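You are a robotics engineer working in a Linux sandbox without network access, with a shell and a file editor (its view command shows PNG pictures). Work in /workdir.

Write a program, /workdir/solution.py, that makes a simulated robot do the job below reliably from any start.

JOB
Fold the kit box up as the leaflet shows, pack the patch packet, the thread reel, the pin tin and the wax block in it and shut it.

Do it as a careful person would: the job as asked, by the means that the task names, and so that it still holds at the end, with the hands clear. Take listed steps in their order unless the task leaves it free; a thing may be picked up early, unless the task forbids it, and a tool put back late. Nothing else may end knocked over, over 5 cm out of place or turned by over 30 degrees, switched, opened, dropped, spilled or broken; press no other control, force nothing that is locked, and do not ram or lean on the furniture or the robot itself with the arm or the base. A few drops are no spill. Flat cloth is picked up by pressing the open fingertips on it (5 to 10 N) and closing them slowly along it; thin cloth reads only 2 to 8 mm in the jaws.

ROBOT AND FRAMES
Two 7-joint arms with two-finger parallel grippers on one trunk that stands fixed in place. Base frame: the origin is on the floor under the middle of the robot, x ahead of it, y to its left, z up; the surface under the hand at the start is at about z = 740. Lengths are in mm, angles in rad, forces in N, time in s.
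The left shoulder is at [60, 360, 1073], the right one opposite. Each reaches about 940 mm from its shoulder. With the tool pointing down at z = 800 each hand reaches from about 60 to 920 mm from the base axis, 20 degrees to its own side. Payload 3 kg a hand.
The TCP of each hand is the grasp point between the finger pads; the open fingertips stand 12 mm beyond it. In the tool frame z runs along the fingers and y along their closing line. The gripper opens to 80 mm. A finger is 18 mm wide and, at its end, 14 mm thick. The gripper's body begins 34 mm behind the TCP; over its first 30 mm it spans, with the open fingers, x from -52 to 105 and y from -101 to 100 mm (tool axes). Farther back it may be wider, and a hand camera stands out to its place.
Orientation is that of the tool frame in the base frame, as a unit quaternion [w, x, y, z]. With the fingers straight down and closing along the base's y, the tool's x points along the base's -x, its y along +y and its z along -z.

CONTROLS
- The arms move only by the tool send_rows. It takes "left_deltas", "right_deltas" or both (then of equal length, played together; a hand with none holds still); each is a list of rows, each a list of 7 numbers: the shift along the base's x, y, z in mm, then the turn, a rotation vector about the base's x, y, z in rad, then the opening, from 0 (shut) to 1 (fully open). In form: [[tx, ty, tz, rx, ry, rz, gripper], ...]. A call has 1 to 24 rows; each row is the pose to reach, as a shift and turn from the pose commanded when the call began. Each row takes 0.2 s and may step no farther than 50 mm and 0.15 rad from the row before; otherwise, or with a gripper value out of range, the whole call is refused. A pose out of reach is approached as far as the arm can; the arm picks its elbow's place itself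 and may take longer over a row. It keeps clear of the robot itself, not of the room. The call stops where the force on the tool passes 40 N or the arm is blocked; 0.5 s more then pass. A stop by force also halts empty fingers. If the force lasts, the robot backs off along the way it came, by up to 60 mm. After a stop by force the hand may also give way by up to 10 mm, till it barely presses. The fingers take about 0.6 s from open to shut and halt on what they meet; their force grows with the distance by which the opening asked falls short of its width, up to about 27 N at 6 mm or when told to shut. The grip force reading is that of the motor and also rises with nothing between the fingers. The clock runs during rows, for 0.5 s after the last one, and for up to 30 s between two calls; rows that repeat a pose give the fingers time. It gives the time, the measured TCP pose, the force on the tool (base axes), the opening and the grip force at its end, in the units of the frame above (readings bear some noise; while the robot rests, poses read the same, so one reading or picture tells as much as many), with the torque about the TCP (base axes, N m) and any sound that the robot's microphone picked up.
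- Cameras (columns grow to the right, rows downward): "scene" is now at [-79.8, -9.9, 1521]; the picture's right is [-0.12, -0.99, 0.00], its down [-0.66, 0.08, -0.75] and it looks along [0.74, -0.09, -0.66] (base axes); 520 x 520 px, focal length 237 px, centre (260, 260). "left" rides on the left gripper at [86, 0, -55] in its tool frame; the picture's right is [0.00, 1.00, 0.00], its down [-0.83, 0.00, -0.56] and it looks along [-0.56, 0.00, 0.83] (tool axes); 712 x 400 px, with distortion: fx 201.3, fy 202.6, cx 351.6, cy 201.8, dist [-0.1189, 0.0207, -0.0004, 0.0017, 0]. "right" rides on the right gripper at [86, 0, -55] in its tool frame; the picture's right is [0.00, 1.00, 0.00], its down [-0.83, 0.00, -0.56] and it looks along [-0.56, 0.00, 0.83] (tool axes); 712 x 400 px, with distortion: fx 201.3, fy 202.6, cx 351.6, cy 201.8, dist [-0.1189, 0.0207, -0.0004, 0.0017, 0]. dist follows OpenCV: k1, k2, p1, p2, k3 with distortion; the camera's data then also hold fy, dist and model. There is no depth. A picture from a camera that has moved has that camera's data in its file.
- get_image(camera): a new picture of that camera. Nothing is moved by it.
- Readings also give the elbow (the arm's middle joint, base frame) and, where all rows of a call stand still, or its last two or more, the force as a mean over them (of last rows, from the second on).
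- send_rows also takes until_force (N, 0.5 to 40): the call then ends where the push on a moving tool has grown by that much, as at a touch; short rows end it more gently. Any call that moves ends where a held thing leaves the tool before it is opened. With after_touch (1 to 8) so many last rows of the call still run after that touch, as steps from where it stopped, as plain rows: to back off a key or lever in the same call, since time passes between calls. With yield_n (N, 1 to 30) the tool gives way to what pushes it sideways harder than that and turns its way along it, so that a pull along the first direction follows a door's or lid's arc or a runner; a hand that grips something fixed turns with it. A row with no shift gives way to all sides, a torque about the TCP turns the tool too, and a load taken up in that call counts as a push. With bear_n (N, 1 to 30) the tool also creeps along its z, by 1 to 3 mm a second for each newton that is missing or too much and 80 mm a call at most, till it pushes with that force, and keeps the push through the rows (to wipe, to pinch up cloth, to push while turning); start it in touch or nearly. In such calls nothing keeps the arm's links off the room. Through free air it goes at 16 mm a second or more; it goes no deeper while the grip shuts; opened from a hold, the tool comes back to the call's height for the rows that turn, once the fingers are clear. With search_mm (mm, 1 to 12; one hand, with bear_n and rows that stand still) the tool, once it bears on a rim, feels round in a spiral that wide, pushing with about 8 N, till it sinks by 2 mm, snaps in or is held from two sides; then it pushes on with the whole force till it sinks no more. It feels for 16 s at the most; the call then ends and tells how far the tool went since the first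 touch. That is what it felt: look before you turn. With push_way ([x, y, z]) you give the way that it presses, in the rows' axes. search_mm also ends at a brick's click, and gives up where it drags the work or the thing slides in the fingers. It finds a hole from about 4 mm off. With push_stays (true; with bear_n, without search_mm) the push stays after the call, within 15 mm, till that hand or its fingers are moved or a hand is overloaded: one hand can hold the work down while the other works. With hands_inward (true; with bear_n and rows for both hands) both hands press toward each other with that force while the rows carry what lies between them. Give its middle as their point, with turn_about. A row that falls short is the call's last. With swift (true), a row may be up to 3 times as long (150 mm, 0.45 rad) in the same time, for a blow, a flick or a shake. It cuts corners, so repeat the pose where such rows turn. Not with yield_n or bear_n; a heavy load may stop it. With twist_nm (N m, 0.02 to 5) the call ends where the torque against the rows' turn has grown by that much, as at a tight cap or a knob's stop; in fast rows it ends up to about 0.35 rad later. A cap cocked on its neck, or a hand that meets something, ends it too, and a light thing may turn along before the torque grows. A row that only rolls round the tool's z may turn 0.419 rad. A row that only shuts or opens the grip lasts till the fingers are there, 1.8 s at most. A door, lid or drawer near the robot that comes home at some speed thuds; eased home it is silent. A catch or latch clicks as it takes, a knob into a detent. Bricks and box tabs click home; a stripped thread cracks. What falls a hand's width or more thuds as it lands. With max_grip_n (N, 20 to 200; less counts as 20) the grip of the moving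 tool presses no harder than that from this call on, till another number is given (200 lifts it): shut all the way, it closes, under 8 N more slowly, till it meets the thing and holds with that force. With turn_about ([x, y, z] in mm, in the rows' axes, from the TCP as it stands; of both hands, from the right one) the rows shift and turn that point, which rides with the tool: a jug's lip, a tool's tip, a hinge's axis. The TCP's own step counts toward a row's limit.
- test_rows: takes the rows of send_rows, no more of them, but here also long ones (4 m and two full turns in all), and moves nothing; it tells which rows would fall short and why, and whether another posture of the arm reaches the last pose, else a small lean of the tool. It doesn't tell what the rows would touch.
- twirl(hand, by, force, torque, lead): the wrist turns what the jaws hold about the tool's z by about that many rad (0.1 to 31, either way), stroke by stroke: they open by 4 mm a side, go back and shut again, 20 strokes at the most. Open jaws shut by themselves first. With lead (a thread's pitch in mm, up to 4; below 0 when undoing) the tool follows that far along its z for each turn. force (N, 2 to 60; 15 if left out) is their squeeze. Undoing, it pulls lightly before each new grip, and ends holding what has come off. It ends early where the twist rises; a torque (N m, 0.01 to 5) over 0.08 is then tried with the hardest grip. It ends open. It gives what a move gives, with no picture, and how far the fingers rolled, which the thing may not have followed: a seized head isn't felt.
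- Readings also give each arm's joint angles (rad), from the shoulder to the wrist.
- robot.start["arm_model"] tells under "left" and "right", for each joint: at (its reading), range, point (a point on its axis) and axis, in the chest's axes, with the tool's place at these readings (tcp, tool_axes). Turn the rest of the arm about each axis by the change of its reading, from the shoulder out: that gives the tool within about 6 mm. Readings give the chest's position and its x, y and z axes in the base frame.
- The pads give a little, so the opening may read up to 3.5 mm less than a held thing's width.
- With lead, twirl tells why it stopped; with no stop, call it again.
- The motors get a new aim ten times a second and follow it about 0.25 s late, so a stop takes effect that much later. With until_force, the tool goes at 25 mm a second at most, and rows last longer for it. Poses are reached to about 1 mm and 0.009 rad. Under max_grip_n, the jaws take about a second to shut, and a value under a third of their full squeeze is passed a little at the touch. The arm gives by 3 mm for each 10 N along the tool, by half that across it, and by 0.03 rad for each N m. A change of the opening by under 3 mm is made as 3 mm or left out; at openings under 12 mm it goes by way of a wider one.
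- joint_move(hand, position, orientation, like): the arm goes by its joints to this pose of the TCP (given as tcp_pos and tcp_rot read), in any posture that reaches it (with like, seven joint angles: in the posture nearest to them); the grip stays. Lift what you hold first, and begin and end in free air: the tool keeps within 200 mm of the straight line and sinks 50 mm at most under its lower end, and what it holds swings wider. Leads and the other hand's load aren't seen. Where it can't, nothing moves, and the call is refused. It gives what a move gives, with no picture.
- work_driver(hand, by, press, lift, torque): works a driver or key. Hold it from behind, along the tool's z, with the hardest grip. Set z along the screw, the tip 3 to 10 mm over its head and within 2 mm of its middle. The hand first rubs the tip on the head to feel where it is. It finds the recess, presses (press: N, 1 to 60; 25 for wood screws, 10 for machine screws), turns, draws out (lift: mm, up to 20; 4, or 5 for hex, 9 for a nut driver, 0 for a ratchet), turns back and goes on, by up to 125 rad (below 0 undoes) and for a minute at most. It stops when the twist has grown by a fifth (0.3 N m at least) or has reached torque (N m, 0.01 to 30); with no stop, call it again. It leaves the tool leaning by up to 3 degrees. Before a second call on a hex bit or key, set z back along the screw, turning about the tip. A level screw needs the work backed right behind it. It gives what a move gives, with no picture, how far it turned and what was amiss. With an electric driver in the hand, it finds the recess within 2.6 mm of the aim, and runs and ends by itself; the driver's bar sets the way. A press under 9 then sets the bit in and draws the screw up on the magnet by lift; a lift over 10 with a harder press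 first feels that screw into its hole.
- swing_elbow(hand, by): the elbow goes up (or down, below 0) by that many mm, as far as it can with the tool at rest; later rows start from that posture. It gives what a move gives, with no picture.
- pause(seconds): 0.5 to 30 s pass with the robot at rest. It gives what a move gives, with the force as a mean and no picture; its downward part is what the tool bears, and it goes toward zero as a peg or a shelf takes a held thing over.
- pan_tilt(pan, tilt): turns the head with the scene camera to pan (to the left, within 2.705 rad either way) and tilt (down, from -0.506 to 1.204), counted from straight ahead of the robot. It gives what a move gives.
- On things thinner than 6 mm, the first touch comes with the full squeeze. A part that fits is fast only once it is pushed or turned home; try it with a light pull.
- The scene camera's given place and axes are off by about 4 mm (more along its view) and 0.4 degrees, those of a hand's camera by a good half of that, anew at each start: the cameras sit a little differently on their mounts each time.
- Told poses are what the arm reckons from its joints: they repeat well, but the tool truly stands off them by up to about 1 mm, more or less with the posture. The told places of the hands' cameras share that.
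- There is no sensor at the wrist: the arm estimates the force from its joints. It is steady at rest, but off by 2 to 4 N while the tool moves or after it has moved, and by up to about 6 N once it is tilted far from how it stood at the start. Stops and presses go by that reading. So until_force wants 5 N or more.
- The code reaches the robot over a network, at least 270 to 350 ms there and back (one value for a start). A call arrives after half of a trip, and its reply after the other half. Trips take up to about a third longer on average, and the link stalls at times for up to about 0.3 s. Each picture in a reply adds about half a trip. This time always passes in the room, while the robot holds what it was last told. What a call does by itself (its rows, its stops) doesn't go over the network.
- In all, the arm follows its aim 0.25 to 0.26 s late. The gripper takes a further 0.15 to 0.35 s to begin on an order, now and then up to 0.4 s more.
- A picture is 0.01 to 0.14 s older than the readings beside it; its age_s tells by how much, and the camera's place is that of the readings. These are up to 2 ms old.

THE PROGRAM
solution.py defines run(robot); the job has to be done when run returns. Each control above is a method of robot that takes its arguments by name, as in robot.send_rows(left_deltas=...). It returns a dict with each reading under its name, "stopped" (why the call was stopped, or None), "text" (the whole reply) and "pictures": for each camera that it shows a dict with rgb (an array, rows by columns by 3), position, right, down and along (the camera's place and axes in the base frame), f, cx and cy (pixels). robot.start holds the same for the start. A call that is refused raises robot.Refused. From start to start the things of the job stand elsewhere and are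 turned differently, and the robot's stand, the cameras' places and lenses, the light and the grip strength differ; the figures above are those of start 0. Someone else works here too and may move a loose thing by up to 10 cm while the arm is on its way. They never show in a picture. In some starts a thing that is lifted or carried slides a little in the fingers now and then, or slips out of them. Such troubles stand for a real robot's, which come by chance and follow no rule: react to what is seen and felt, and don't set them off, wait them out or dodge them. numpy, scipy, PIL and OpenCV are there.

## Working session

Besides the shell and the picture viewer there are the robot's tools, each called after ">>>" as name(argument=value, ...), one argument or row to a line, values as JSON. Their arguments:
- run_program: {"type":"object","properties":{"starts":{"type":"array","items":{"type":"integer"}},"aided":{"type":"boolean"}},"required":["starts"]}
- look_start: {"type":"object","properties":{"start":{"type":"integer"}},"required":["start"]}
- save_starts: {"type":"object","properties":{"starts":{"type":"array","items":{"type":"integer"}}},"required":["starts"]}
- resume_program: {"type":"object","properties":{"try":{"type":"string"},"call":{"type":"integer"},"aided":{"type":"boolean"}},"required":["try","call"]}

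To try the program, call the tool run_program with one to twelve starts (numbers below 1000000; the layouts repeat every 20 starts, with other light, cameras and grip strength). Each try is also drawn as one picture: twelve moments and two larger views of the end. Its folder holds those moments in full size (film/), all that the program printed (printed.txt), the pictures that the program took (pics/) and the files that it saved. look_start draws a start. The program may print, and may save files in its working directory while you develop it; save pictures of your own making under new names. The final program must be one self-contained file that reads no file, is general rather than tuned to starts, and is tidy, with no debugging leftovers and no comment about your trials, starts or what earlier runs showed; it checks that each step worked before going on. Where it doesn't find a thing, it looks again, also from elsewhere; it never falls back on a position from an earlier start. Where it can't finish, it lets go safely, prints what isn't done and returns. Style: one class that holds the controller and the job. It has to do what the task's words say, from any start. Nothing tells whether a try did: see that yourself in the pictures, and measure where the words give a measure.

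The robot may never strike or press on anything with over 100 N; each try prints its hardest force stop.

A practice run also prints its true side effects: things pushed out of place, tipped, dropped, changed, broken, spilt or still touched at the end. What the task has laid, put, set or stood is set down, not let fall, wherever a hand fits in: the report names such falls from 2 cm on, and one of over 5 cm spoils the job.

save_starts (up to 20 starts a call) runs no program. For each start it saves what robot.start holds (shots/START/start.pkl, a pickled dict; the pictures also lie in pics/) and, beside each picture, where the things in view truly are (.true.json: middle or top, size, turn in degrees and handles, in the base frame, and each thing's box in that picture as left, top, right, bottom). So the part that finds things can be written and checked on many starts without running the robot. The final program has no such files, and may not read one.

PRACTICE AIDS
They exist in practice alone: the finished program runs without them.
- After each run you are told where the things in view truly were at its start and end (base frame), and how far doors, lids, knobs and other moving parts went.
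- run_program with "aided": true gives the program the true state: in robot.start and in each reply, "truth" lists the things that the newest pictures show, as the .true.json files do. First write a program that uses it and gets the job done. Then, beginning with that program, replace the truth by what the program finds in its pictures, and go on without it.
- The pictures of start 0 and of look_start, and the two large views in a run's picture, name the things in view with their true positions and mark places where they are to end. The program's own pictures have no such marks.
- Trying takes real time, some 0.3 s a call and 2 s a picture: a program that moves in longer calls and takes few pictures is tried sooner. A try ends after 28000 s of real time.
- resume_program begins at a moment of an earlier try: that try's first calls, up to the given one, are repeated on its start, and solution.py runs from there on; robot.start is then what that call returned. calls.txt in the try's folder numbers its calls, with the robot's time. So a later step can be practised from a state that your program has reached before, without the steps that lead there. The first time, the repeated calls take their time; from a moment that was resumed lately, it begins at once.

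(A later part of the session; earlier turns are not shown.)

>>> run_program(
  starts=[60,61,62,63,64,65,66,67,68,69],
  aided=false,
)

```text
start 60: the program ran to its end; ended at 1390 s after 666 calls; force stops 0; side effects: none; picture: runs/075_start60/film.png
truly, at the start (base frame, mm): kit box middle [634.0, -253.0, 741.0], turned 178.0 degrees; patch packet middle [681.0, 34.0, 750.0], turned -129.0 degrees; kit box inside top [634.0, -255.0, 743.0], turned 178.0 degrees; thread reel middle [564.0, 45.0, 754.0], turned -8.0 degrees; pin tin middle [501.0, 125.0, 749.0], turned -60.0 degrees; wax block middle [400.0, 19.0, 749.0], turned -99.0 degrees; kit box inner wall middle [640.0, -89.0, 741.0], turned to -0.0 degrees (shut 90.0, open 0.0); kit box right side middle [522.0, -249.0, 741.0], turned to 0.0 degrees (shut 90.0, open 0.0); kit box right back ear middle [518.0, -355.0, 741.0], turned to 0.0 degrees (shut 90.0, open 0.0); kit box wall top middle [639.0, -117.0, 741.0], turned to -0.0 degrees (shut 90.0, open 0.0); kit box right front ear middle [526.0, -141.0, 741.0], turned to -0.0 degrees (shut 90.0, open 0.0); kit box back wall middle [630.0, -360.0, 741.0], turned to -0.0 degrees (shut 90.0, open 0.0); kit box front wall middle [638.0, -146.0, 741.0], turned to -0.0 degrees (shut 90.0, open 0.0); kit box right lid wing middle [524.0, -462.0, 741.0], turned to 0.0 degrees (shut 90.0, open 0.0); kit box left front ear middle [750.0, -150.0, 741.0], turned to -0.0 degrees (shut 90.0, open 0.0); kit box left side middle [746.0, -258.0, 741.0], turned to 0.0 degrees (shut 90.0, open 0.0)
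truly, at the end (base frame, mm): folded teal t-shirt middle [444.0, 436.0, 791.0], turned -90.0 degrees; folded teal t-shirt middle [446.0, 442.0, 771.0], turned -89.0 degrees; folded teal t-shirt middle [434.0, 436.0, 750.0], turned -91.0 degrees; kit box wall top middle [471.0, 125.0, 793.0], turned to 88.5 degrees (shut 90.0, open 0.0); kit box front wall middle [471.0, 128.0, 767.0], turned to 89.4 degrees (shut 90.0, open 0.0); cone dish middle [528.0, -708.0, 745.0], turned -90.0 degrees; kit box inner wall middle [471.0, 121.0, 768.0], turned to 90.7 degrees (shut 90.0, open 0.0); felt pad middle [618.0, -708.0, 746.0], turned -90.0 degrees; mast middle [718.0, -718.0, 851.0], turned -90.0 degrees; kit box lid middle [474.0, 39.0, 791.0], turned to 93.7 degrees (shut 90.0, open 0.0); cone dish middle [508.0, -793.0, 745.0], turned -90.0 degrees
truly, parts that move: kit box inner wall turns from 90 (shut) to 0 (open) degrees: -0 at the start, -0 to 110.2 on the way, 90.7 at the end; kit box right side turns from 90 (shut) to 0 (open) degrees: 0 at the start, 0 to 157.9 on the way, 89.6 at the end; kit box right back ear turns from 90 (shut) to 0 (open) degrees: 0 at the start, -69 to 172 on the way, 89.5 at the end; kit box wall top turns from 90 (shut) to 0 (open) degrees: -0 at the start, -0 to 97.9 on the way, 88.5 at the end; kit box right front ear turns from 90 (shut) to 0 (open) degrees: -0 at the start, -69 to 163.9 on the way, 89.6 at the end; kit box back wall turns from 90 (shut) to 0 (open) degrees: -0 at the start, -1.9 to 90.5 on the way, 87.6 at the end; kit box front wall turns from 90 (shut) to 0 (open) degrees: -0 at the start, -0.4 to 90.5 on the way, 89.4 at the end; kit box right lid wing turns from 90 (shut) to 0 (open) degrees: 0 at the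 start, 0 to 169.7 on the way, 92.7 at the end
The box is packed and shut.

start 61: the program ran to its end; ended at 1360 s after 639 calls; force stops 0; side effects: none; picture: runs/075_start61/film.png
truly, at the start (base frame, mm): kit box middle [678.0, -190.0, 741.0], turned 176.0 degrees; patch packet middle [643.0, 196.0, 750.0], turned -51.0 degrees; kit box inside top [678.0, -192.0, 743.0], turned 176.0 degrees; thread reel middle [534.0, -10.0, 754.0], turned -151.0 degrees; pin tin middle [650.0, 69.0, 749.0], turned -70.0 degrees; wax block middle [408.0, 36.0, 749.0], turned 68.0 degrees; kit box right back ear middle [558.0, -288.0, 741.0], turned to 0.0 degrees (shut 90.0, open 0.0); kit box right lid wing middle [561.0, -395.0, 741.0], turned to 0.0 degrees (shut 90.0, open 0.0); kit box back wall middle [670.0, -297.0, 741.0], turned to -0.0 degrees (shut 90.0, open 0.0); kit box lid middle [662.0, -399.0, 741.0], turned to 0.0 degrees (shut 90.0, open 0.0); kit box right side middle [566.0, -182.0, 741.0], turned to 0.0 degrees (shut 90.0, open 0.0); kit box lid flap middle [655.0, -496.0, 741.0], turned to 0.0 degrees (shut 90.0, open 0.0); kit box left back ear middle [782.0, -305.0, 741.0], turned to 0.0 degrees (shut 90.0, open 0.0); kit box left lid wing middle [764.0, -410.0, 741.0], turned to 0.0 degrees (shut 90.0, open 0.0); kit box right front ear middle [574.0, -75.0, 741.0], turned to -0.0 degrees (shut 90.0, open 0.0); kit box left side middle [790.0, -199.0, 741.0], turned to 0.0 degrees (shut 90.0, open 0.0)
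truly, at the end (base frame, mm): folded teal t-shirt middle [494.0, 486.0, 791.0], turned -90.0 degrees; folded teal t-shirt middle [496.0, 492.0, 771.0], turned -89.0 degrees; folded teal t-shirt middle [484.0, 486.0, 750.0], turned -91.0 degrees; cone dish middle [578.0, -658.0, 745.0], turned -90.0 degrees; kit box wall top middle [476.0, 127.0, 793.0], turned to 89.2 degrees (shut 90.0, open 0.0); kit box front wall middle [476.0, 131.0, 767.0], turned to 89.4 degrees (shut 90.0, open 0.0); kit box inner wall middle [476.0, 124.0, 767.0], turned to 90.0 degrees (shut 90.0, open 0.0); kit box lid flap middle [476.0, 119.0, 771.0], turned to 87.0 degrees (shut 90.0, open 0.0); felt pad middle [668.0, -658.0, 746.0], turned -90.0 degrees; cone dish middle [558.0, -743.0, 745.0], turned -90.0 degrees; mast middle [768.0, -668.0, 851.0], turned -90.0 degrees; kit box lid middle [478.0, 42.0, 792.0], turned to 92.7 degrees (shut 90.0, open 0.0); felt pad middle [653.0, -738.0, 746.0], turned -90.0 degrees; kit box right lid wing middle [397.0, 43.0, 772.0], turned to 92.6 degrees (shut 90.0, open 0.0); kit box right side middle [391.0, 47.0, 767.0], turned to 89.6 degrees (shut 90.0, open 0.0)
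truly, parts that move: kit box right back ear turns from 90 (shut) to 0 (open) degrees: 0 at the start, -69.8 to 172 on the way, 90.1 at the end; kit box right lid wing turns from 90 (shut) to 0 (open) degrees: 0 at the start, 0 to 169.4 on the way, 92.6 at the end; kit box back wall turns from 90 (shut) to 0 (open) degrees: -0 at the start, -1.9 to 90.5 on the way, 87.6 at the end; kit box lid turns from 90 (shut) to 0 (open) degrees: 0 at the start, -3.9 to 92.7 on the way, 92.7 at the end; kit box right side turns from 90 (shut) to 0 (open) degrees: 0 at the start, 0 to 158.1 on the way, 89.6 at the end; kit box lid flap turns from 90 (shut) to 0 (open) degrees: 0 at the start, -0.1 to 137.9 on the way, 87 at the end; kit box left back ear turns from 90 (shut) to 0 (open) degrees: 0 at the start, -68.1 to 172 on the way, 90 at the end; kit box left lid wing turns from 90 (shut) to 0 (open) degrees: 0 at the start, 0 to 169.7 on the way, 90.1 at the end
The box is packed and shut.

start 62: the program ran to its end; ended at 1309 s after 613 calls; force stops 0; side effects: none; picture: runs/075_start62/film.png
truly, at the start (base frame, mm): kit box middle [539.0, -228.0, 741.0], turned 69.0 degrees; patch packet middle [884.0, 70.0, 750.0], turned -38.0 degrees; kit box inside top [537.0, -227.0, 743.0], turned 69.0 degrees; thread reel middle [736.0, 159.0, 754.0], turned -106.0 degrees; pin tin middle [732.0, -21.0, 749.0], turned 77.0 degrees; wax block middle [655.0, 180.0, 749.0], turned 19.0 degrees; kit box left side middle [498.0, -332.0, 741.0], turned to 0.0 degrees (shut 90.0, open 0.0); kit box back wall middle [439.0, -189.0, 741.0], turned to -0.0 degrees (shut 90.0, open 0.0); kit box left back ear middle [399.0, -293.0, 741.0], turned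 to 0.0 degrees (shut 90.0, open 0.0); kit box front wall middle [639.0, -267.0, 741.0], turned to -0.0 degrees (shut 90.0, open 0.0); kit box left front ear middle [598.0, -371.0, 741.0], turned to -0.0 degrees (shut 90.0, open 0.0); kit box right side middle [580.0, -123.0, 741.0], turned to -0.0 degrees (shut 90.0, open 0.0); kit box wall top middle [666.0, -278.0, 741.0], turned to -0.0 degrees (shut 90.0, open 0.0); kit box right back ear middle [480.0, -85.0, 741.0], turned to 0.0 degrees (shut 90.0, open 0.0); kit box inner wall middle [692.0, -288.0, 741.0], turned to -0.0 degrees (shut 90.0, open 0.0); kit box lid middle [344.0, -151.0, 741.0], turned to -0.0 degrees (shut 90.0, open 0.0)
truly, at the end (base frame, mm): folded teal t-shirt middle [544.0, 436.0, 791.0], turned -90.0 degrees; folded teal t-shirt middle [546.0, 442.0, 771.0], turned -89.0 degrees; folded teal t-shirt middle [534.0, 436.0, 750.0], turned -91.0 degrees; kit box wall top middle [471.0, 128.0, 793.0], turned to 89.1 degrees (shut 90.0, open 0.0); kit box front wall middle [471.0, 131.0, 767.0], turned to 89.4 degrees (shut 90.0, open 0.0); kit box inner wall middle [471.0, 124.0, 767.0], turned to 90.1 degrees (shut 90.0, open 0.0); kit box lid flap middle [471.0, 120.0, 772.0], turned to 87.4 degrees (shut 90.0, open 0.0); cone dish middle [628.0, -708.0, 745.0], turned -90.0 degrees; kit box lid middle [474.0, 42.0, 793.0], turned to 92.2 degrees (shut 90.0, open 0.0); kit box right lid wing middle [393.0, 43.0, 773.0], turned to 93.6 degrees (shut 90.0, open 0.0); kit box right side middle [387.0, 47.0, 767.0], turned to 89.6 degrees (shut 90.0, open 0.0)
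truly, parts that move: kit box left side turns from 90 (shut) to 0 (open) degrees: 0 at the start, 0 to 154.4 on the way, 89.6 at the end; kit box back wall turns from 90 (shut) to 0 (open) degrees: -0 at the start, -2.1 to 90.5 on the way, 87.5 at the end; kit box left back ear turns from 90 (shut) to 0 (open) degrees: 0 at the start, -57.6 to 172 on the way, 89.7 at the end; kit box front wall turns from 90 (shut) to 0 (open) degrees: -0 at the start, -0.4 to 90.5 on the way, 89.4 at the end; kit box left front ear turns from 90 (shut) to 0 (open) degrees: -0 at the start, -57.6 to 161 on the way, 89.6 at the end; kit box right side turns from 90 (shut) to 0 (open) degrees: -0 at the start, -0 to 158.2 on the way, 89.6 at the end; kit box wall top turns from 90 (shut) to 0 (open) degrees: -0 at the start, -0 to 98.1 on the way, 89.1 at the end; kit box right back ear turns from 90 (shut) to 0 (open) degrees: 0 at the start, -70.1 to 172 on the way, 89.4 at the end
The box is packed and shut.

start 63: the program ran to its end; ended at 1368 s after 648 calls; force stops 0; side effects: none; picture: runs/075_start63/film.png
truly, at the start (base frame, mm): kit box middle [643.0, -188.0, 741.0], turned 155.0 degrees; patch packet middle [726.0, 141.0, 750.0], turned -122.0 degrees; kit box inside top [643.0, -190.0, 743.0], turned 155.0 degrees; thread reel middle [441.0, 36.0, 754.0], turned 9.0 degrees; pin tin middle [842.0, 64.0, 749.0], turned 102.0 degrees; wax block middle [631.0, 133.0, 749.0], turned -120.0 degrees; kit box back wall middle [599.0, -286.0, 741.0], turned to -0.0 degrees (shut 90.0, open 0.0); kit box left back ear middle [701.0, -332.0, 741.0], turned to 0.0 degrees (shut 90.0, open 0.0); kit box lid middle [556.0, -378.0, 741.0],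 turned to 0.0 degrees (shut 90.0, open 0.0); kit box left side middle [745.0, -235.0, 741.0], turned to 0.0 degrees (shut 90.0, open 0.0); kit box left lid wing middle [648.0, -424.0, 741.0], turned to 0.0 degrees (shut 90.0, open 0.0); kit box right back ear middle [497.0, -239.0, 741.0], turned to 0.0 degrees (shut 90.0, open 0.0); kit box right side middle [541.0, -142.0, 741.0], turned to 0.0 degrees (shut 90.0, open 0.0); kit box right lid wing middle [463.0, -339.0, 741.0], turned to 0.0 degrees (shut 90.0, open 0.0); kit box front wall middle [688.0, -90.0, 741.0], turned to -0.0 degrees (shut 90.0, open 0.0); kit box lid flap middle [516.0, -467.0, 741.0], turned to 0.0 degrees (shut 90.0, open 0.0)
truly, at the end (base frame, mm): folded teal t-shirt middle [494.0, 486.0, 791.0], turned -90.0 degrees; folded teal t-shirt middle [496.0, 492.0, 771.0], turned -89.0 degrees; folded teal t-shirt middle [484.0, 486.0, 750.0], turned -91.0 degrees; cone dish middle [578.0, -658.0, 745.0], turned -90.0 degrees; kit box wall top middle [473.0, 129.0, 793.0], turned to 88.9 degrees (shut 90.0, open 0.0); kit box front wall middle [473.0, 132.0, 767.0], turned to 89.4 degrees (shut 90.0, open 0.0); kit box inner wall middle [473.0, 125.0, 768.0], turned to 90.3 degrees (shut 90.0, open 0.0); kit box lid flap middle [473.0, 120.0, 770.0], turned to 87.0 degrees (shut 90.0, open 0.0); felt pad middle [668.0, -658.0, 746.0], turned -90.0 degrees; cone dish middle [558.0, -743.0, 745.0], turned -90.0 degrees; kit box lid middle [475.0, 43.0, 792.0], turned to 92.8 degrees (shut 90.0, open 0.0); felt pad middle [653.0, -738.0, 746.0], turned -90.0 degrees; kit box right lid wing middle [394.0, 44.0, 772.0], turned to 92.8 degrees (shut 90.0, open 0.0); kit box right side middle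 [388.0, 48.0, 767.0], turned to 89.6 degrees (shut 90.0, open 0.0)
truly, parts that move: kit box back wall turns from 90 (shut) to 0 (open) degrees: -0 at the start, -1.9 to 90.5 on the way, 87.6 at the end; kit box left back ear turns from 90 (shut) to 0 (open) degrees: 0 at the start, -66.1 to 172 on the way, 90.1 at the end; kit box lid turns from 90 (shut) to 0 (open) degrees: 0 at the start, -4 to 92.8 on the way, 92.8 at the end; kit box left side turns from 90 (shut) to 0 (open) degrees: 0 at the start, 0 to 157 on the way, 89.6 at the end; kit box left lid wing turns from 90 (shut) to 0 (open) degrees: 0 at the start, 0 to 168.7 on the way, 90.3 at the end; kit box right back ear turns from 90 (shut) to 0 (open) degrees: 0 at the start, -69 to 172 on the way, 90 at the end; kit box right side turns from 90 (shut) to 0 (open) degrees: 0 at the start, 0 to 157.9 on the way, 89.6 at the end; kit box right lid wing turns from 90 (shut) to 0 (open) degrees: 0 at the start, 0 to 169.9 on the way, 92.8 at the end
The box is packed and shut.

start 64: the program ran to its end; ended at 1403 s after 675 calls; force stops 0; side effects: none; picture: runs/075_start64/film.png
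truly, at the start (base frame, mm): kit box middle [578.0, -199.0, 741.0], turned -168.0 degrees; patch packet middle [548.0, 143.0, 750.0], turned 126.0 degrees; kit box inside top [578.0, -200.0, 743.0], turned -168.0 degrees; thread reel middle [423.0, 37.0, 754.0], turned -85.0 degrees; pin tin middle [803.0, 70.0, 749.0], turned 112.0 degrees; wax block middle [667.0, 85.0, 749.0], turned 106.0 degrees; kit box back wall middle [601.0, -303.0, 741.0], turned to -0.0 degrees (shut 90.0, open 0.0); kit box lid middle [623.0, -403.0, 741.0], turned to 0.0 degrees (shut 90.0, open 0.0); kit box left back ear middle [710.0, -279.0, 741.0], turned to 0.0 degrees (shut 90.0, open 0.0); kit box right back ear middle [491.0, -327.0, 741.0], turned to 0.0 degrees (shut 90.0, open 0.0); kit box left lid wing middle [723.0, -384.0, 741.0], turned to 0.0 degrees (shut 90.0, open 0.0); kit box right lid wing middle [524.0, -428.0, 741.0], turned to 0.0 degrees (shut 90.0, open 0.0); kit box left side middle [687.0, -175.0, 741.0], turned to 0.0 degrees (shut 90.0, open 0.0); kit box right side middle [468.0, -223.0, 741.0], turned to 0.0 degrees (shut 90.0, open 0.0); kit box lid flap middle [644.0, -498.0, 741.0], turned to 0.0 degrees (shut 90.0, open 0.0); box leaflet middle [884.0, -191.0, 873.0], turned -90.0 degrees
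truly, at the end (base frame, mm): folded teal t-shirt middle [444.0, 486.0, 791.0], turned -90.0 degrees; folded teal t-shirt middle [446.0, 492.0, 771.0], turned -89.0 degrees; folded teal t-shirt middle [434.0, 486.0, 750.0], turned -91.0 degrees; cone dish middle [528.0, -658.0, 745.0], turned -90.0 degrees; kit box wall top middle [470.0, 126.0, 793.0], turned to 88.8 degrees (shut 90.0, open 0.0); felt pad middle [618.0, -658.0, 746.0], turned -90.0 degrees; kit box front wall middle [470.0, 130.0, 767.0], turned to 89.4 degrees (shut 90.0, open 0.0); kit box inner wall middle [470.0, 123.0, 768.0], turned to 90.4 degrees (shut 90.0, open 0.0); kit box lid flap middle [471.0, 118.0, 771.0], turned to 87.2 degrees (shut 90.0, open 0.0); cone dish middle [508.0, -743.0, 745.0], turned -90.0 degrees; mast middle [718.0, -718.0, 851.0], turned -90.0 degrees; felt pad middle [603.0, -738.0, 746.0], turned -90.0 degrees; kit box lid middle [473.0, 41.0, 792.0], turned to 92.4 degrees (shut 90.0, open 0.0)
truly, parts that move: kit box back wall turns from 90 (shut) to 0 (open) degrees: -0 at the start, -2 to 90.5 on the way, 87.5 at the end; kit box lid turns from 90 (shut) to 0 (open) degrees: 0 at the start, -4.1 to 92.4 on the way, 92.4 at the end; kit box left back ear turns from 90 (shut) to 0 (open) degrees: 0 at the start, -67.7 to 172 on the way, 89.6 at the end; kit box right back ear turns from 90 (shut) to 0 (open) degrees: 0 at the start, -69.6 to 172 on the way, 89.5 at the end; kit box left lid wing turns from 90 (shut) to 0 (open) degrees: 0 at the start, 0 to 169.9 on the way, 90.4 at the end; kit box right lid wing turns from 90 (shut) to 0 (open) degrees: 0 at the start, 0 to 170.5 on the way, 93.8 at the end; kit box left side turns from 90 (shut) to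 0 (open) degrees: 0 at the start, 0 to 157.5 on the way, 89.6 at the end; kit box right side turns from 90 (shut) to 0 (open) degrees: 0 at the start, 0 to 158 on the way, 89.5 at the end
fold_ear left -1: the left front ear stands at 77 degrees
The box is packed and shut.

start 65: the program ran to its end; ended at 1299 s after 619 calls; force stops 0; side effects: none; picture: runs/075_start65/film.png
truly, at the start (base frame, mm): kit box middle [634.0, -109.0, 741.0], turned -174.0 degrees; patch packet middle [697.0, 225.0, 750.0], turned -1.0 degrees; kit box inside top [634.0, -110.0, 743.0], turned -174.0 degrees; thread reel middle [542.0, 154.0, 754.0], turned 151.0 degrees; pin tin middle [869.0, 196.0, 749.0], turned 60.0 degrees; wax block middle [788.0, 310.0, 749.0], turned 27.0 degrees; kit box back wall middle [645.0, -215.0, 741.0], turned to -0.0 degrees (shut 90.0, open 0.0); kit box left side middle [745.0, -97.0, 741.0], turned to 0.0 degrees (shut 90.0, open 0.0); kit box left back ear middle [756.0, -203.0, 741.0], turned to 0.0 degrees (shut 90.0, open 0.0); kit box right side middle [522.0, -120.0, 741.0], turned to 0.0 degrees (shut 90.0, open 0.0); kit box right back ear middle [533.0, -227.0, 741.0], turned to 0.0 degrees (shut 90.0, open 0.0); kit box front wall middle [622.0, -2.0, 741.0], turned to -0.0 degrees (shut 90.0, open 0.0); kit box lid middle [656.0, -317.0, 741.0], turned to 0.0 degrees (shut 90.0, open 0.0); box leaflet middle [924.0, -78.0, 873.0], turned -91.0 degrees; kit box left lid wing middle [757.0, -309.0, 741.0], turned to 0.0 degrees (shut 90.0, open 0.0); kit box left front ear middle [734.0, 10.0, 741.0], turned to -0.0 degrees (shut 90.0, open 0.0)
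truly, at the end (base frame, mm): folded teal t-shirt middle [494.0, 586.0, 791.0], turned -90.0 degrees; folded teal t-shirt middle [496.0, 592.0, 771.0], turned -89.0 degrees; folded teal t-shirt middle [484.0, 586.0, 750.0], turned -91.0 degrees; cone dish middle [578.0, -558.0, 745.0], turned -90.0 degrees; cone dish middle [558.0, -643.0, 745.0], turned -90.0 degrees; felt pad middle [668.0, -558.0, 746.0], turned -90.0 degrees; kit box wall top middle [476.0, 128.0, 793.0], turned to 89.0 degrees (shut 90.0, open 0.0); kit box front wall middle [476.0, 131.0, 767.0], turned to 89.4 degrees (shut 90.0, open 0.0); mast middle [768.0, -568.0, 851.0], turned -90.0 degrees; felt pad middle [653.0, -638.0, 746.0], turned -90.0 degrees; kit box inner wall middle [476.0, 124.0, 767.0], turned to 90.2 degrees (shut 90.0, open 0.0); kit box lid flap middle [476.0, 119.0, 770.0], turned to 86.9 degrees (shut 90.0, open 0.0); mast middle [768.0, -618.0, 851.0], turned -90.0 degrees; cone dish middle [558.0, -728.0, 745.0], turned -90.0 degrees; felt pad middle [658.0, -718.0, 746.0], turned -90.0 degrees; kit box lid middle [477.0, 42.0, 792.0], turned to 92.8 degrees (shut 90.0, open 0.0)
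truly, parts that move: kit box back wall turns from 90 (shut) to 0 (open) degrees: -0 at the start, -1.7 to 90.5 on the way, 87.6 at the end; kit box left side turns from 90 (shut) to 0 (open) degrees: 0 at the start, 0 to 157.6 on the way, 89.6 at the end; kit box left back ear turns from 90 (shut) to 0 (open) degrees: 0 at the start, -68 to 172 on the way, 89.7 at the end; kit box right side turns from 90 (shut) to 0 (open) degrees: 0 at the start, 0 to 158 on the way, 89.5 at the end; kit box right back ear turns from 90 (shut) to 0 (open) degrees: 0 at the start, -69.3 to 172 on the way, 89.5 at the end; kit box front wall turns from 90 (shut) to 0 (open) degrees: -0 at the start, -0 to 90.5 on the way, 89.4 at the end; kit box lid turns from 90 (shut) to 0 (open) degrees: 0 at the start, -3.7 to 92.8 on the way, 92.8 at the end; kit box left lid wing turns from 90 (shut) to 0 (open) degrees: 0 at the start, 0 to 169.4 on the way, 90.2 at the end
The box is packed and shut.

start 66: the program ran to its end; ended at 1327 s after 645 calls; force stops 0; side effects: none; picture: runs/075_start66/film.png
truly, at the start (base frame, mm): kit box middle [559.0, -195.0, 741.0], turned -180.0 degrees; patch packet middle [662.0, 205.0, 750.0], turned 136.0 degrees; kit box inside top [559.0, -197.0, 743.0], turned -180.0 degrees; thread reel middle [769.0, 145.0, 754.0], turned 178.0 degrees; pin tin middle [583.0, 79.0, 749.0], turned 34.0 degrees; wax block middle [483.0, 57.0, 749.0], turned 143.0 degrees; kit box back wall middle [559.0, -302.0, 741.0], turned to -0.0 degrees (shut 90.0, open 0.0); kit box left back ear middle [671.0, -301.0, 741.0], turned to 0.0 degrees (shut 90.0, open 0.0); kit box lid middle [560.0, -404.0, 741.0], turned to 0.0 degrees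 (shut 90.0, open 0.0); kit box left side middle [671.0, -195.0, 741.0], turned to 0.0 degrees (shut 90.0, open 0.0); kit box left lid wing middle [661.0, -407.0, 741.0], turned to 0.0 degrees (shut 90.0, open 0.0); kit box right back ear middle [447.0, -302.0, 741.0], turned to 0.0 degrees (shut 90.0, open 0.0); folded teal t-shirt middle [444.0, 436.0, 791.0], turned -90.0 degrees; kit box right lid wing middle [458.0, -408.0, 741.0], turned to 0.0 degrees (shut 90.0, open 0.0); kit box right side middle [447.0, -196.0, 741.0], turned to 0.0 degrees (shut 90.0, open 0.0); folded teal t-shirt middle [446.0, 442.0, 771.0], turned -89.0 degrees
truly, at the end (base frame, mm): folded teal t-shirt middle [444.0, 436.0, 791.0], turned -90.0 degrees; folded teal t-shirt middle [446.0, 442.0, 771.0], turned -89.0 degrees; folded teal t-shirt middle [434.0, 436.0, 750.0], turned -91.0 degrees; kit box wall top middle [475.0, 125.0, 793.0], turned to 88.9 degrees (shut 90.0, open 0.0); kit box front wall middle [475.0, 129.0, 767.0], turned to 89.4 degrees (shut 90.0, open 0.0); cone dish middle [528.0, -708.0, 745.0], turned -90.0 degrees; kit box inner wall middle [475.0, 122.0, 768.0], turned to 90.3 degrees (shut 90.0, open 0.0); kit box lid flap middle [475.0, 117.0, 771.0], turned to 87.0 degrees (shut 90.0, open 0.0); felt pad middle [618.0, -708.0, 746.0], turned -90.0 degrees; mast middle [718.0, -718.0, 851.0], turned -90.0 degrees; kit box lid middle [477.0, 40.0, 792.0], turned to 92.7 degrees (shut 90.0, open 0.0); cone dish middle [508.0, -793.0, 745.0], turned -90.0 degrees
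truly, parts that move: kit box back wall turns from 90 (shut) to 0 (open) degrees: -0 at the start, -1.9 to 90.5 on the way, 87.5 at the end; kit box left back ear turns from 90 (shut) to 0 (open) degrees: 0 at the start, -68.2 to 172 on the way, 89.7 at the end; kit box lid turns from 90 (shut) to 0 (open) degrees: 0 at the start, -4 to 92.7 on the way, 92.7 at the end; kit box left side turns from 90 (shut) to 0 (open) degrees: 0 at the start, 0 to 157.6 on the way, 89.6 at the end; kit box left lid wing turns from 90 (shut) to 0 (open) degrees: 0 at the start, 0 to 168.1 on the way, 90 at the end; kit box right back ear turns from 90 (shut) to 0 (open) degrees: 0 at the start, -70.7 to 172 on the way, 89.4 at the end; kit box right lid wing turns from 90 (shut) to 0 (open) degrees: 0 at the start, 0 to 169.1 on the way, 92.6 at the end; kit box right side turns from 90 (shut) to 0 (open) degrees: 0 at the start, 0 to 158.4 on the way, 89.6 at the end
The box is packed and shut.

start 67: the program ran to its end; ended at 1269 s after 625 calls; force stops 0; side effects: none; picture: runs/075_start67/film.png
truly, at the start (base frame, mm): kit box middle [437.0, -201.0, 741.0], turned -179.0 degrees; patch packet middle [705.0, 141.0, 750.0], turned 144.0 degrees; kit box inside top [437.0, -203.0, 743.0], turned -179.0 degrees; thread reel middle [605.0, 13.0, 754.0], turned -72.0 degrees; pin tin middle [690.0, 5.0, 749.0], turned -85.0 degrees; wax block middle [612.0, 253.0, 749.0], turned -32.0 degrees; kit box left back ear middle [551.0, -305.0, 741.0], turned to 0.0 degrees (shut 90.0, open 0.0); kit box left side middle [549.0, -198.0, 741.0], turned to 0.0 degrees (shut 90.0, open 0.0); folded teal t-shirt middle [444.0, 436.0, 791.0], turned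 -90.0 degrees; kit box back wall middle [439.0, -308.0, 741.0], turned to -0.0 degrees (shut 90.0, open 0.0); folded teal t-shirt middle [446.0, 442.0, 771.0], turned -89.0 degrees; kit box left lid wing middle [544.0, -411.0, 741.0], turned to 0.0 degrees (shut 90.0, open 0.0); folded teal t-shirt middle [434.0, 436.0, 750.0], turned -91.0 degrees; kit box lid middle [442.0, -410.0, 741.0], turned to 0.0 degrees (shut 90.0, open 0.0); kit box left front ear middle [546.0, -91.0, 741.0], turned to -0.0 degrees (shut 90.0, open 0.0); kit box front wall middle [434.0, -94.0, 741.0], turned to -0.0 degrees (shut 90.0, open 0.0)
truly, at the end (base frame, mm): folded teal t-shirt middle [444.0, 436.0, 791.0], turned -90.0 degrees; folded teal t-shirt middle [446.0, 442.0, 771.0], turned -89.0 degrees; folded teal t-shirt middle [434.0, 436.0, 750.0], turned -91.0 degrees; kit box wall top middle [475.0, 129.0, 793.0], turned to 88.6 degrees (shut 90.0, open 0.0); kit box front wall middle [475.0, 132.0, 767.0], turned to 89.4 degrees (shut 90.0, open 0.0); kit box inner wall middle [475.0, 125.0, 768.0], turned to 90.6 degrees (shut 90.0, open 0.0); cone dish middle [528.0, -708.0, 745.0], turned -90.0 degrees; felt pad middle [618.0, -708.0, 746.0], turned -90.0 degrees; mast middle [718.0, -718.0, 851.0], turned -90.0 degrees; box leaflet middle [836.0, -359.0, 873.0], turned -88.0 degrees; kit box lid middle [477.0, 43.0, 792.0], turned to 92.8 degrees (shut 90.0, open 0.0); cone dish middle [508.0, -793.0, 745.0], turned -90.0 degrees; kit box right side middle [390.0, 48.0, 767.0], turned to 89.6 degrees (shut 90.0, open 0.0); kit box right lid wing middle [396.0, 44.0, 772.0], turned to 92.3 degrees (shut 90.0, open 0.0)
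truly, parts that move: kit box left back ear turns from 90 (shut) to 0 (open) degrees: 0 at the start, -68 to 172 on the way, 89.8 at the end; kit box left side turns from 90 (shut) to 0 (open) degrees: 0 at the start, 0 to 157.6 on the way, 89.6 at the end; kit box back wall turns from 90 (shut) to 0 (open) degrees: -0 at the start, -1.9 to 90.5 on the way, 87.6 at the end; kit box left lid wing turns from 90 (shut) to 0 (open) degrees: 0 at the start, 0 to 170.5 on the way, 90 at the end; kit box lid turns from 90 (shut) to 0 (open) degrees: 0 at the start, -4 to 92.8 on the way, 92.8 at the end; kit box left front ear turns from 90 (shut) to 0 (open) degrees: -0 at the start, -68.1 to 160.6 on the way, 89.6 at the end; kit box front wall turns from 90 (shut) to 0 (open) degrees: -0 at the start, -0.4 to 90.5 on the way, 89.4 at the end; kit box lid flap turns from 90 (shut) to 0 (open) degrees: 0 at the start, -0.1 to 137.4 on the way, 86.9 at the end
The box is packed and shut.

start 68: the program ran to its end; ended at 1407 s after 658 calls; force stops 0; side effects: none; picture: runs/075_start68/film.png
truly, at the start (base frame, mm): kit box middle [527.0, -164.0, 741.0], turned 87.0 degrees; patch packet middle [744.0, -2.0, 750.0], turned -5.0 degrees; kit box inside top [525.0, -164.0, 743.0], turned 87.0 degrees; thread reel middle [619.0, 37.0, 754.0], turned 60.0 degrees; pin tin middle [532.0, 30.0, 749.0], turned -78.0 degrees; wax block middle [634.0, 106.0, 749.0], turned -67.0 degrees; kit box left side middle [521.0, -276.0, 741.0], turned to -0.0 degrees (shut 90.0, open 0.0); kit box left back ear middle [414.0, -270.0, 741.0], turned to 0.0 degrees (shut 90.0, open 0.0); kit box back wall middle [420.0, -158.0, 741.0], turned to -0.0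 degrees (shut 90.0, open 0.0); kit box left front ear middle [628.0, -282.0, 741.0], turned to -0.0 degrees (shut 90.0, open 0.0); kit box front wall middle [634.0, -170.0, 741.0], turned to -0.0 degrees (shut 90.0, open 0.0); folded teal t-shirt middle [444.0, 436.0, 791.0], turned -90.0 degrees; kit box wall top middle [663.0, -172.0, 741.0], turned to -0.0 degrees (shut 90.0, open 0.0); kit box right side middle [533.0, -52.0, 741.0], turned to 0.0 degrees (shut 90.0, open 0.0); folded teal t-shirt middle [446.0, 442.0, 771.0], turned -89.0 degrees; kit box left lid wing middle [309.0, -254.0, 741.0], turned to 0.0 degrees (shut 90.0, open 0.0)
truly, at the end (base frame, mm): folded teal t-shirt middle [444.0, 436.0, 791.0], turned -90.0 degrees; folded teal t-shirt middle [446.0, 442.0, 771.0], turned -89.0 degrees; folded teal t-shirt middle [434.0, 436.0, 750.0], turned -91.0 degrees; kit box wall top middle [473.0, 127.0, 793.0], turned to 88.7 degrees (shut 90.0, open 0.0); kit box front wall middle [473.0, 130.0, 767.0], turned to 89.4 degrees (shut 90.0, open 0.0); kit box inner wall middle [473.0, 123.0, 768.0], turned to 90.5 degrees (shut 90.0, open 0.0); cone dish middle [528.0, -708.0, 745.0], turned -90.0 degrees; kit box lid flap middle [473.0, 119.0, 772.0], turned to 87.5 degrees (shut 90.0, open 0.0); felt pad middle [618.0, -708.0, 746.0], turned -90.0 degrees; mast middle [718.0, -718.0, 851.0], turned -90.0 degrees; kit box lid middle [476.0, 41.0, 793.0], turned to 92.2 degrees (shut 90.0, open 0.0); cone dish middle [508.0, -793.0, 745.0], turned -90.0 degrees; kit box right lid wing middle [395.0, 42.0, 773.0], turned to 93.1 degrees (shut 90.0, open 0.0); kit box right side middle [389.0, 46.0, 767.0], turned to 89.6 degrees (shut 90.0, open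 0.0)
truly, parts that move: kit box left side turns from 90 (shut) to 0 (open) degrees: -0 at the start, -0 to 157.5 on the way, 89.6 at the end; kit box left back ear turns from 90 (shut) to 0 (open) degrees: 0 at the start, -68 to 172 on the way, 90.3 at the end; kit box back wall turns from 90 (shut) to 0 (open) degrees: -0 at the start, -1.9 to 90.5 on the way, 87.6 at the end; kit box left front ear turns from 90 (shut) to 0 (open) degrees: -0 at the start, -68.1 to 159.8 on the way, 89.6 at the end; kit box front wall turns from 90 (shut) to 0 (open) degrees: -0 at the start, -0.2 to 90.5 on the way, 89.4 at the end; kit box wall top turns from 90 (shut) to 0 (open) degrees: -0 at the start, -0 to 98.3 on the way, 88.7 at the end; kit box right side turns from 90 (shut) to 0 (open) degrees: 0 at the start, 0 to 157 on the way, 89.6 at the end; kit box left lid wing turns from 90 (shut) to 0 (open) degrees: 0 at the start, 0 to 168.7 on the way, 90.3 at the end
The box is packed and shut.

start 69: the program ran to its end; ended at 416 s after 209 calls; force stops 0; side effects: none; picture: runs/075_start69/film.png
truly, at the start (base frame, mm): kit box middle [620.0, -66.0, 741.0], turned -175.0 degrees; patch packet middle [753.0, 273.0, 750.0], turned 155.0 degrees; kit box inside top [620.0, -68.0, 743.0], turned -175.0 degrees; thread reel middle [530.0, 175.0, 754.0], turned -63.0 degrees; pin tin middle [560.0, 326.0, 749.0], turned 4.0 degrees; wax block middle [673.0, 410.0, 749.0], turned -42.0 degrees; kit box back wall middle [629.0, -173.0, 741.0], turned to -0.0 degrees (shut 90.0, open 0.0); kit box left back ear middle [741.0, -163.0, 741.0], turned to 0.0 degrees (shut 90.0, open 0.0); folded teal t-shirt middle [494.0, 636.0, 791.0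], turned -90.0 degrees; kit box left side middle [732.0, -56.0, 741.0], turned to 0.0 degrees (shut 90.0, open 0.0); kit box right back ear middle [518.0, -182.0, 741.0], turned to 0.0 degrees (shut 90.0, open 0.0); kit box lid middle [638.0, -275.0, 741.0], turned to 0.0 degrees (shut 90.0, open 0.0); kit box right side middle [508.0, -76.0, 741.0], turned to 0.0 degrees (shut 90.0, open 0.0); folded teal t-shirt middle [496.0, 642.0, 771.0], turned -89.0 degrees; kit box left lid wing middle [740.0, -269.0, 741.0], turned to 0.0 degrees (shut 90.0, open 0.0); folded teal t-shirt middle [484.0, 636.0, 750.0], turned -91.0 degrees
truly, at the end (base frame, mm): kit box middle [501.0, -133.0, 742.0], turned -178.0 degrees; patch packet middle [753.0, 273.0, 750.0], turned 155.0 degrees; kit box inside top [501.0, -134.0, 743.0], turned -178.0 degrees; thread reel middle [621.0, 219.0, 754.0], turned -56.0 degrees; pin tin middle [560.0, 326.0, 749.0], turned 4.0 degrees; wax block middle [673.0, 410.0, 749.0], turned -42.0 degrees; kit box lid flap middle [509.0, -439.0, 741.0], turned to -0.0 degrees (shut 90.0, open 0.0); kit box right lid wing middle [405.0, -348.0, 742.0], turned to 0.0 degrees (shut 90.0, open 0.0); kit box lid middle [507.0, -342.0, 741.0], turned to 0.0 degrees (shut 90.0, open 0.0); folded teal t-shirt middle [494.0, 636.0, 791.0], turned -90.0 degrees; cone dish middle [578.0, -508.0, 745.0], turned -90.0 degrees; kit box right back ear middle [401.0, -242.0, 761.0], turned to 0.0 degrees (shut 90.0, open 0.0); folded teal t-shirt middle [496.0, 642.0, 771.0], turned -89.0 degrees; kit box left lid wing middle [608.0, -342.0, 742.0], turned to 0.2 degrees (shut 90.0, open 0.0); cone dish middle [558.0, -593.0, 745.0], turned -90.0 degrees;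 kit box back wall middle [504.0, -240.0, 742.0], turned to -0.0 degrees (shut 90.0, open 0.0)
truly, parts that move: kit box back wall turns from 90 (shut) to 0 (open) degrees: -0 at the start, -0 to 0.1 on the way, -0 at the end; kit box left back ear turns from 90 (shut) to 0 (open) degrees: 0 at the start, -64.3 to 0.3 on the way, -36 at the end; kit box left side turns from 90 (shut) to 0 (open) degrees: 0 at the start, 0 to 156.4 on the way, 93.4 at the end; kit box right back ear turns from 90 (shut) to 0 (open) degrees: 0 at the start, 0 to 0 on the way, 0 at the end; kit box lid turns from 90 (shut) to 0 (open) degrees: 0 at the start, 0 to 0 on the way, 0 at the end; kit box right side turns from 90 (shut) to 0 (open) degrees: 0 at the start, 0 to 92.6 on the way, 50.5 at the end; kit box left lid wing turns from 90 (shut) to 0 (open) degrees: 0 at the start, 0 to 0.2 on the way, 0.2 at the end; kit box right lid wing turns from 90 (shut) to 0 (open) degrees: 0 at the start, 0 to 0 on the way, 0 at the end
fold_side right: the box is not seen clearly
fold_side right: the box is not seen clearly
fold_side right: the box is not seen clearly
fold_side right: the box is not seen clearly
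fold_side right: the box is not seen clearly
Not done: fold the right side, fold the left front ear, fold the right front ear, fold the front wall, clear the way on, draw the box on, fold the right back ear, fold the left back ear, fold the left wing, fold the right wing, fold the flap, fold the back wall, pack the patch packet, pack the thread reel, pack the pin tin, pack the wax block, shut the lid
```

```bash
cd /workdir && ls runs/075_start69 runs/075_start69/pics | head -100 | tr '\n' ' '; tail -45 runs/075_start69/calls.txt | cut -c1-200; cat ends.py; cat fake.py
```

```text
runs/075_start69: calls.txt film film.png pics printed.txt solution.py  runs/075_start69/pics: 000_left.json 000_left.png 000_right.json 000_right.png 000_scene.json 000_scene.png 003_scene.json 003_scene.png 005_right.json 005_right.png 008_right.json 008_right.png 010_right.json 010_right.png 016_left.json 016_left.png 018_left.json 018_left.png 021_left.json 021_left.png 024_left.json 024_left.png 026_left.json 026_left.png 029_left.json 029_left.png 031_left.json 031_left.png 035_left.json 035_left.png 038_left.json 038_left.png 041_left.json 041_left.png 055_left.json 055_left.png 058_left.json 058_left.png 066_right.json 066_right.png 075_right.json 075_right.png 090_right.json 090_right.png 096_right.json 096_right.png 103_right.json 103_right.png 111_right.json 111_right.png 125_right.json 125_right.png 133_left.json 133_left.png 140_left.json 140_left.png 154_left.json 154_left.png 159_left.json 159_left.png 166_left.json 166_left.png 176_left.json 176_left.png 181_left.json 181_left.png 188_left.json 188_left.png 194_left.json 194_left.png 202_left.json 202_left.png 208_left.json 208_left.png 215_left.json 215_left.png 221_left.json 221_left.png 228_left.json 228_left.png 234_left.json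 234_left.png 241_left.json 241_left.png 165 340.9 s send_rows
166 344.3 s send_rows
167 345.3 s send_rows
168 345.6 s get_image
169 348.1 s send_rows
170 349.9 s send_rows
171 351.3 s send_rows
172 353.1 s send_rows
173 354.1 s send_rows
174 354.4 s get_image
175 355.7 s send_rows
176 357.5 s send_rows
177 359.1 s send_rows
178 362.5 s send_rows
179 363.7 s send_rows
180 364.0 s get_image
181 366.5 s send_rows
182 368.4 s send_rows
183 369.7 s send_rows
184 371.5 s send_rows
185 372.5 s send_rows
186 372.8 s get_image
187 374.1 s send_rows
188 375.9 s send_rows
189 377.5 s send_rows
190 380.9 s send_rows
191 382.1 s send_rows
192 382.4 s get_image
193 384.9 s send_rows
194 386.7 s send_rows
195 388.1 s send_rows
196 390.0 s send_rows
197 391.1 s send_rows
198 391.4 s get_image
199 392.6 s send_rows
200 395.2 s send_rows
201 397.6 s send_rows
202 401.0 s send_rows
203 402.0 s send_rows
204 402.2 s get_image
205 404.8 s send_rows
206 406.6 s send_rows
207 408.0 s send_rows
208 411.2 s send_rows
209 415.6 s send_rows
"""ends.py RUN : per start, the picture of the packed box and the last picture"""
import sys,glob,json,cv2,numpy as np
ims=[]
for d in sorted(glob.glob(f'runs/{sys.argv[1]}_*')):
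    fs=sorted(glob.glob(d+'/pics/*_left.png'),key=lambda f:int(f.split('/')[-1].split('_')[0]))
    for f in (fs[-4],fs[-2]):
        im=cv2.imread(f)[0:260,200:512].copy(); im=cv2.convertScaleAbs(im,alpha=1.3)
        cv2.putText(im,d.split('start')[-1],(5,16),0,.55,(0,0,255),2); ims.append(im)
while len(ims)%4: ims.append(ims[0]*0)
cv2.imwrite('v/a.png',np.vstack([np.hstack(ims[i:i+4]) for i in range(0,len(ims),4)]))
"""offline dry run of main.py: reach and clearances"""
import sys,numpy as np,pickle,kin,inspect
from scipy.spatial.transform import Rotation as Rot
from main import *
from col import truth
np.set_printoptions(precision=0,suppress=True,linewidth=200)
W=pickle.load(open('world.pkl','rb'))
class Fake:
    class Refused(Exception): pass
    def __init__(s,start):
        d=pickle.load(open(f'shots/{start}/start.pkl','rb')); s.q={h:np.array(d[h+'_joint angles']) for h in(L,R)}; s.g={L:80,R:80}
        s.f={L:0,R:0}; s.p={h:d[h+'_tcp_pos'] for h in s.q}; s.r={h:d[h+'_tcp_rot'] for h in s.q}; s.t=0; s.calls=0; s.start=s.reply()
    def reply(s):
        r={'stopped':None,'heard':'click, click'}
        for h in s.q: r.update({h+'_tcp_pos':s.p[h],h+'_tcp_rot':s.r[h],h+'_width':s.g[h],h+'_contact_force':[0,0,s.f[h]],h+'_joint angles':s.q[h]})
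        return r
    def pause(s,seconds): s.t+=seconds; return s.reply()
class J(KitBoxJob):
    def setup(s,start):
        s.T=truth(start); s.W=W[start]; s.rep={}; s.tp=lambda n:np.array([*s.T[n]['centre'][:2],s.T[n]['yaw']]); s.tag=''
    def send(s,rows,options):
        rb=s.robot; n=len(next(iter(rows.values()))); rb.t+=.2*n+.9; rb.calls+=1
        fr=[f for f in inspect.stack(0)[1:8] if f.function not in('move','fly','travel','rise','attempt','run','<module>','one')]
        key=(s.tag,' '.join(f'{f.function}:{f.lineno}' for f in fr[:2])); w=s.rep.setdefault(key,[99,99,0,9,9,99,99])
        if s.carrying: s.top=max([s.top]+[p[2] for p in rows[L]])
        for i in range(n):
            for h in rows:
                v=rows[h][i]; rb.q[h],e,m=kin.ik(h,rb.q[h],v[:3],tool_axes(v)); rb.g[h]=v[6]
                w[2]=max(w[2],e); w[3]=min(w[3],m); w[4]=min(w[4],rb.q[h][5])
                if s.gripped[h] and v[6]<1: rb.g[h]={'front wall':9}.get(s.gripped[h],s.grip[1] if s.gripped[h] in THINGS else 2.7)
            if i%2==0 or i==n-1:
                a=kin.spheres(L,rb.q[L],rb.g[L]); b=kin.spheres(R,rb.q[R],rb.g[R])
                w[0]=min(w[0],kin.gap(np.vstack(a[:2]),np.vstack(b[:2]))); w[1]=min(w[1],kin.gap(a[2],np.vstack(b)),kin.gap(b[2],np.vstack(a)))
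                al=np.vstack([a[0],a[2],b[0],b[2]]); P=local(al[:,:3],s.W['leaflet']); 
                d=np.maximum.reduce([-P[:,0]*cos(27)+P[:,2]*sin(27),np.abs(P[:,1])-212,P[:,2]-265,P[:,0]-193])-al[:,3]; w[5]=min(w[5],d.min())
                if s.things:
                    tp=np.vstack([edge_points(placed(s.lie[t].solid,p)) for t,p in s.things.items() if t not in (s.gripped[L],s.target)]+[s.clutter])
                    for h in rows: w[6]=min(w[6],s.clearance(np.r_[rows[h][i][:6],rb.g[h]],tp))
        for h in rows:
            v=rows[h][-1]; x=Rot.from_matrix(tool_axes(v)).as_quat(); rb.p[h]=v[:3].copy(); rb.r[h]=[x[3],*x[:3]]; rb.f[h]=0
            if s.pins[h]: rb.f[h]=20
        s.reply=rb.reply(); s.aim.update({h:p[-1].copy() for h,p in rows.items()})
    target=None; grip=(0,0)
    def choose_grip(s,*a,**k):
        g=super().choose_grip(*a,**k)
        if g and inspect.stack(0)[1].function=='pick': s.grip=g; s.target=a[0]
        return g
    def view(s,c): s.robot.t+=.6; s.robot.calls+=1; return {'seen':1}
    def look(s,c): s.view(c)
    def check(s,c,panel,scan,good): s.view(c); s.fold[panel]=min(good[0]+11,sum(good)/2)
    def find_box(s):
        for h in(L,R): s.rest(h)
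        s.box=s.tp('kit box')
    def fit(s,model,values,*a): return np.array(values),1
    def find_leaflet(s,v): s.leaflet=s.W['leaflet']
    def map_table(s,v): s.bare=s.W['bare']; s.clutter=s.W['clutter']
    now=None
    def release(s,place,grip):
        n=s.gripped[L]; super().release(place,grip); s.now[n]=s.things[n].copy()
        if not s.in_box(place): s.note+=f' {s.tag[:4]}:{n[:3]}{s.now[n]}'.replace('.','')+(f'l{grip.lean}' if grip.lean else '')+(f'g{grip.gap}' if grip.gap!=2 else '')+f'h{s.top:.0f}'
    def carry(s,name,grip,place):
        s.top=0; s.carrying=True; z=s.gripping(place,grip)[2]; super().carry(name,grip,place); s.top-=z; s.carrying=False
        if inspect.stack(0)[1].function=='stow' and s.top>20: s.note+=f' stow:{name[:3]}h{s.top:.0f}'
    carrying=False
    def seat(s,*a): return 0,True
    def find_box_in(s,v): pass
    def outline(s,*a,**k): return 0
    def stand_by(s,hand,pose):
        pose,side=s.aside(hand,pose),np.sign(SHOULDER[hand][1]); s.travel(hand,pose)
        x,y,_=pose[:3]-SHOULDER[hand]; like=np.array([*ELBOW_OUT,side*np.radians(pose[3]-s.wrist_middle(hand,pose))]); like[0]-=side*np.arctan2(y,x)
        for _ in range(5): like=kin.ik(hand,like,pose[:3],tool_axes(pose))[0]
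        s.robot.q[hand]=like
    def elbow_out(s,h): return 50
    def find_thing(s,v,name,area):
        if s.now is None: s.now={n:s.tp(n) for n in THINGS}
        s.things[name]=s.now[name].copy(); return not s.tag.startswith('shut')
    def fit_thing(s,v,name,place,height=0): return place,1
    def attempt(s,step,*a,tries=3):
        s.tag=step.__name__+' '+' '.join(map(str,a)); s.target=None; return super().attempt(step,*a,tries=1)
def one(start):
    rb=Fake(start); j=J(rb); j.setup(start); j.note=''; j.run(); o=[f'== {start} t={rb.t:.0f} calls={rb.calls} {j.note}']
    for (tag,where),w in j.rep.items():
        b=[f'{n} {v:.2g}' for n,v,bad in zip(('hands','arms','ikerr','lim','q6','leaf','things'),w,(w[0]<12,w[1]<-3,w[2]>1,w[3]<.08,w[4]<.05,w[5]<10,w[6]<4)) if bad]
        if b: o.append(f'   {tag} [{where}] '+', '.join(b))
    return '\n'.join(o)
if __name__=='__main__':
    import multiprocessing as mp
    S=[int(a) for a in sys.argv[1:]] or range(20)
    for o in mp.Pool(2).imap(one,S): print(o)
```

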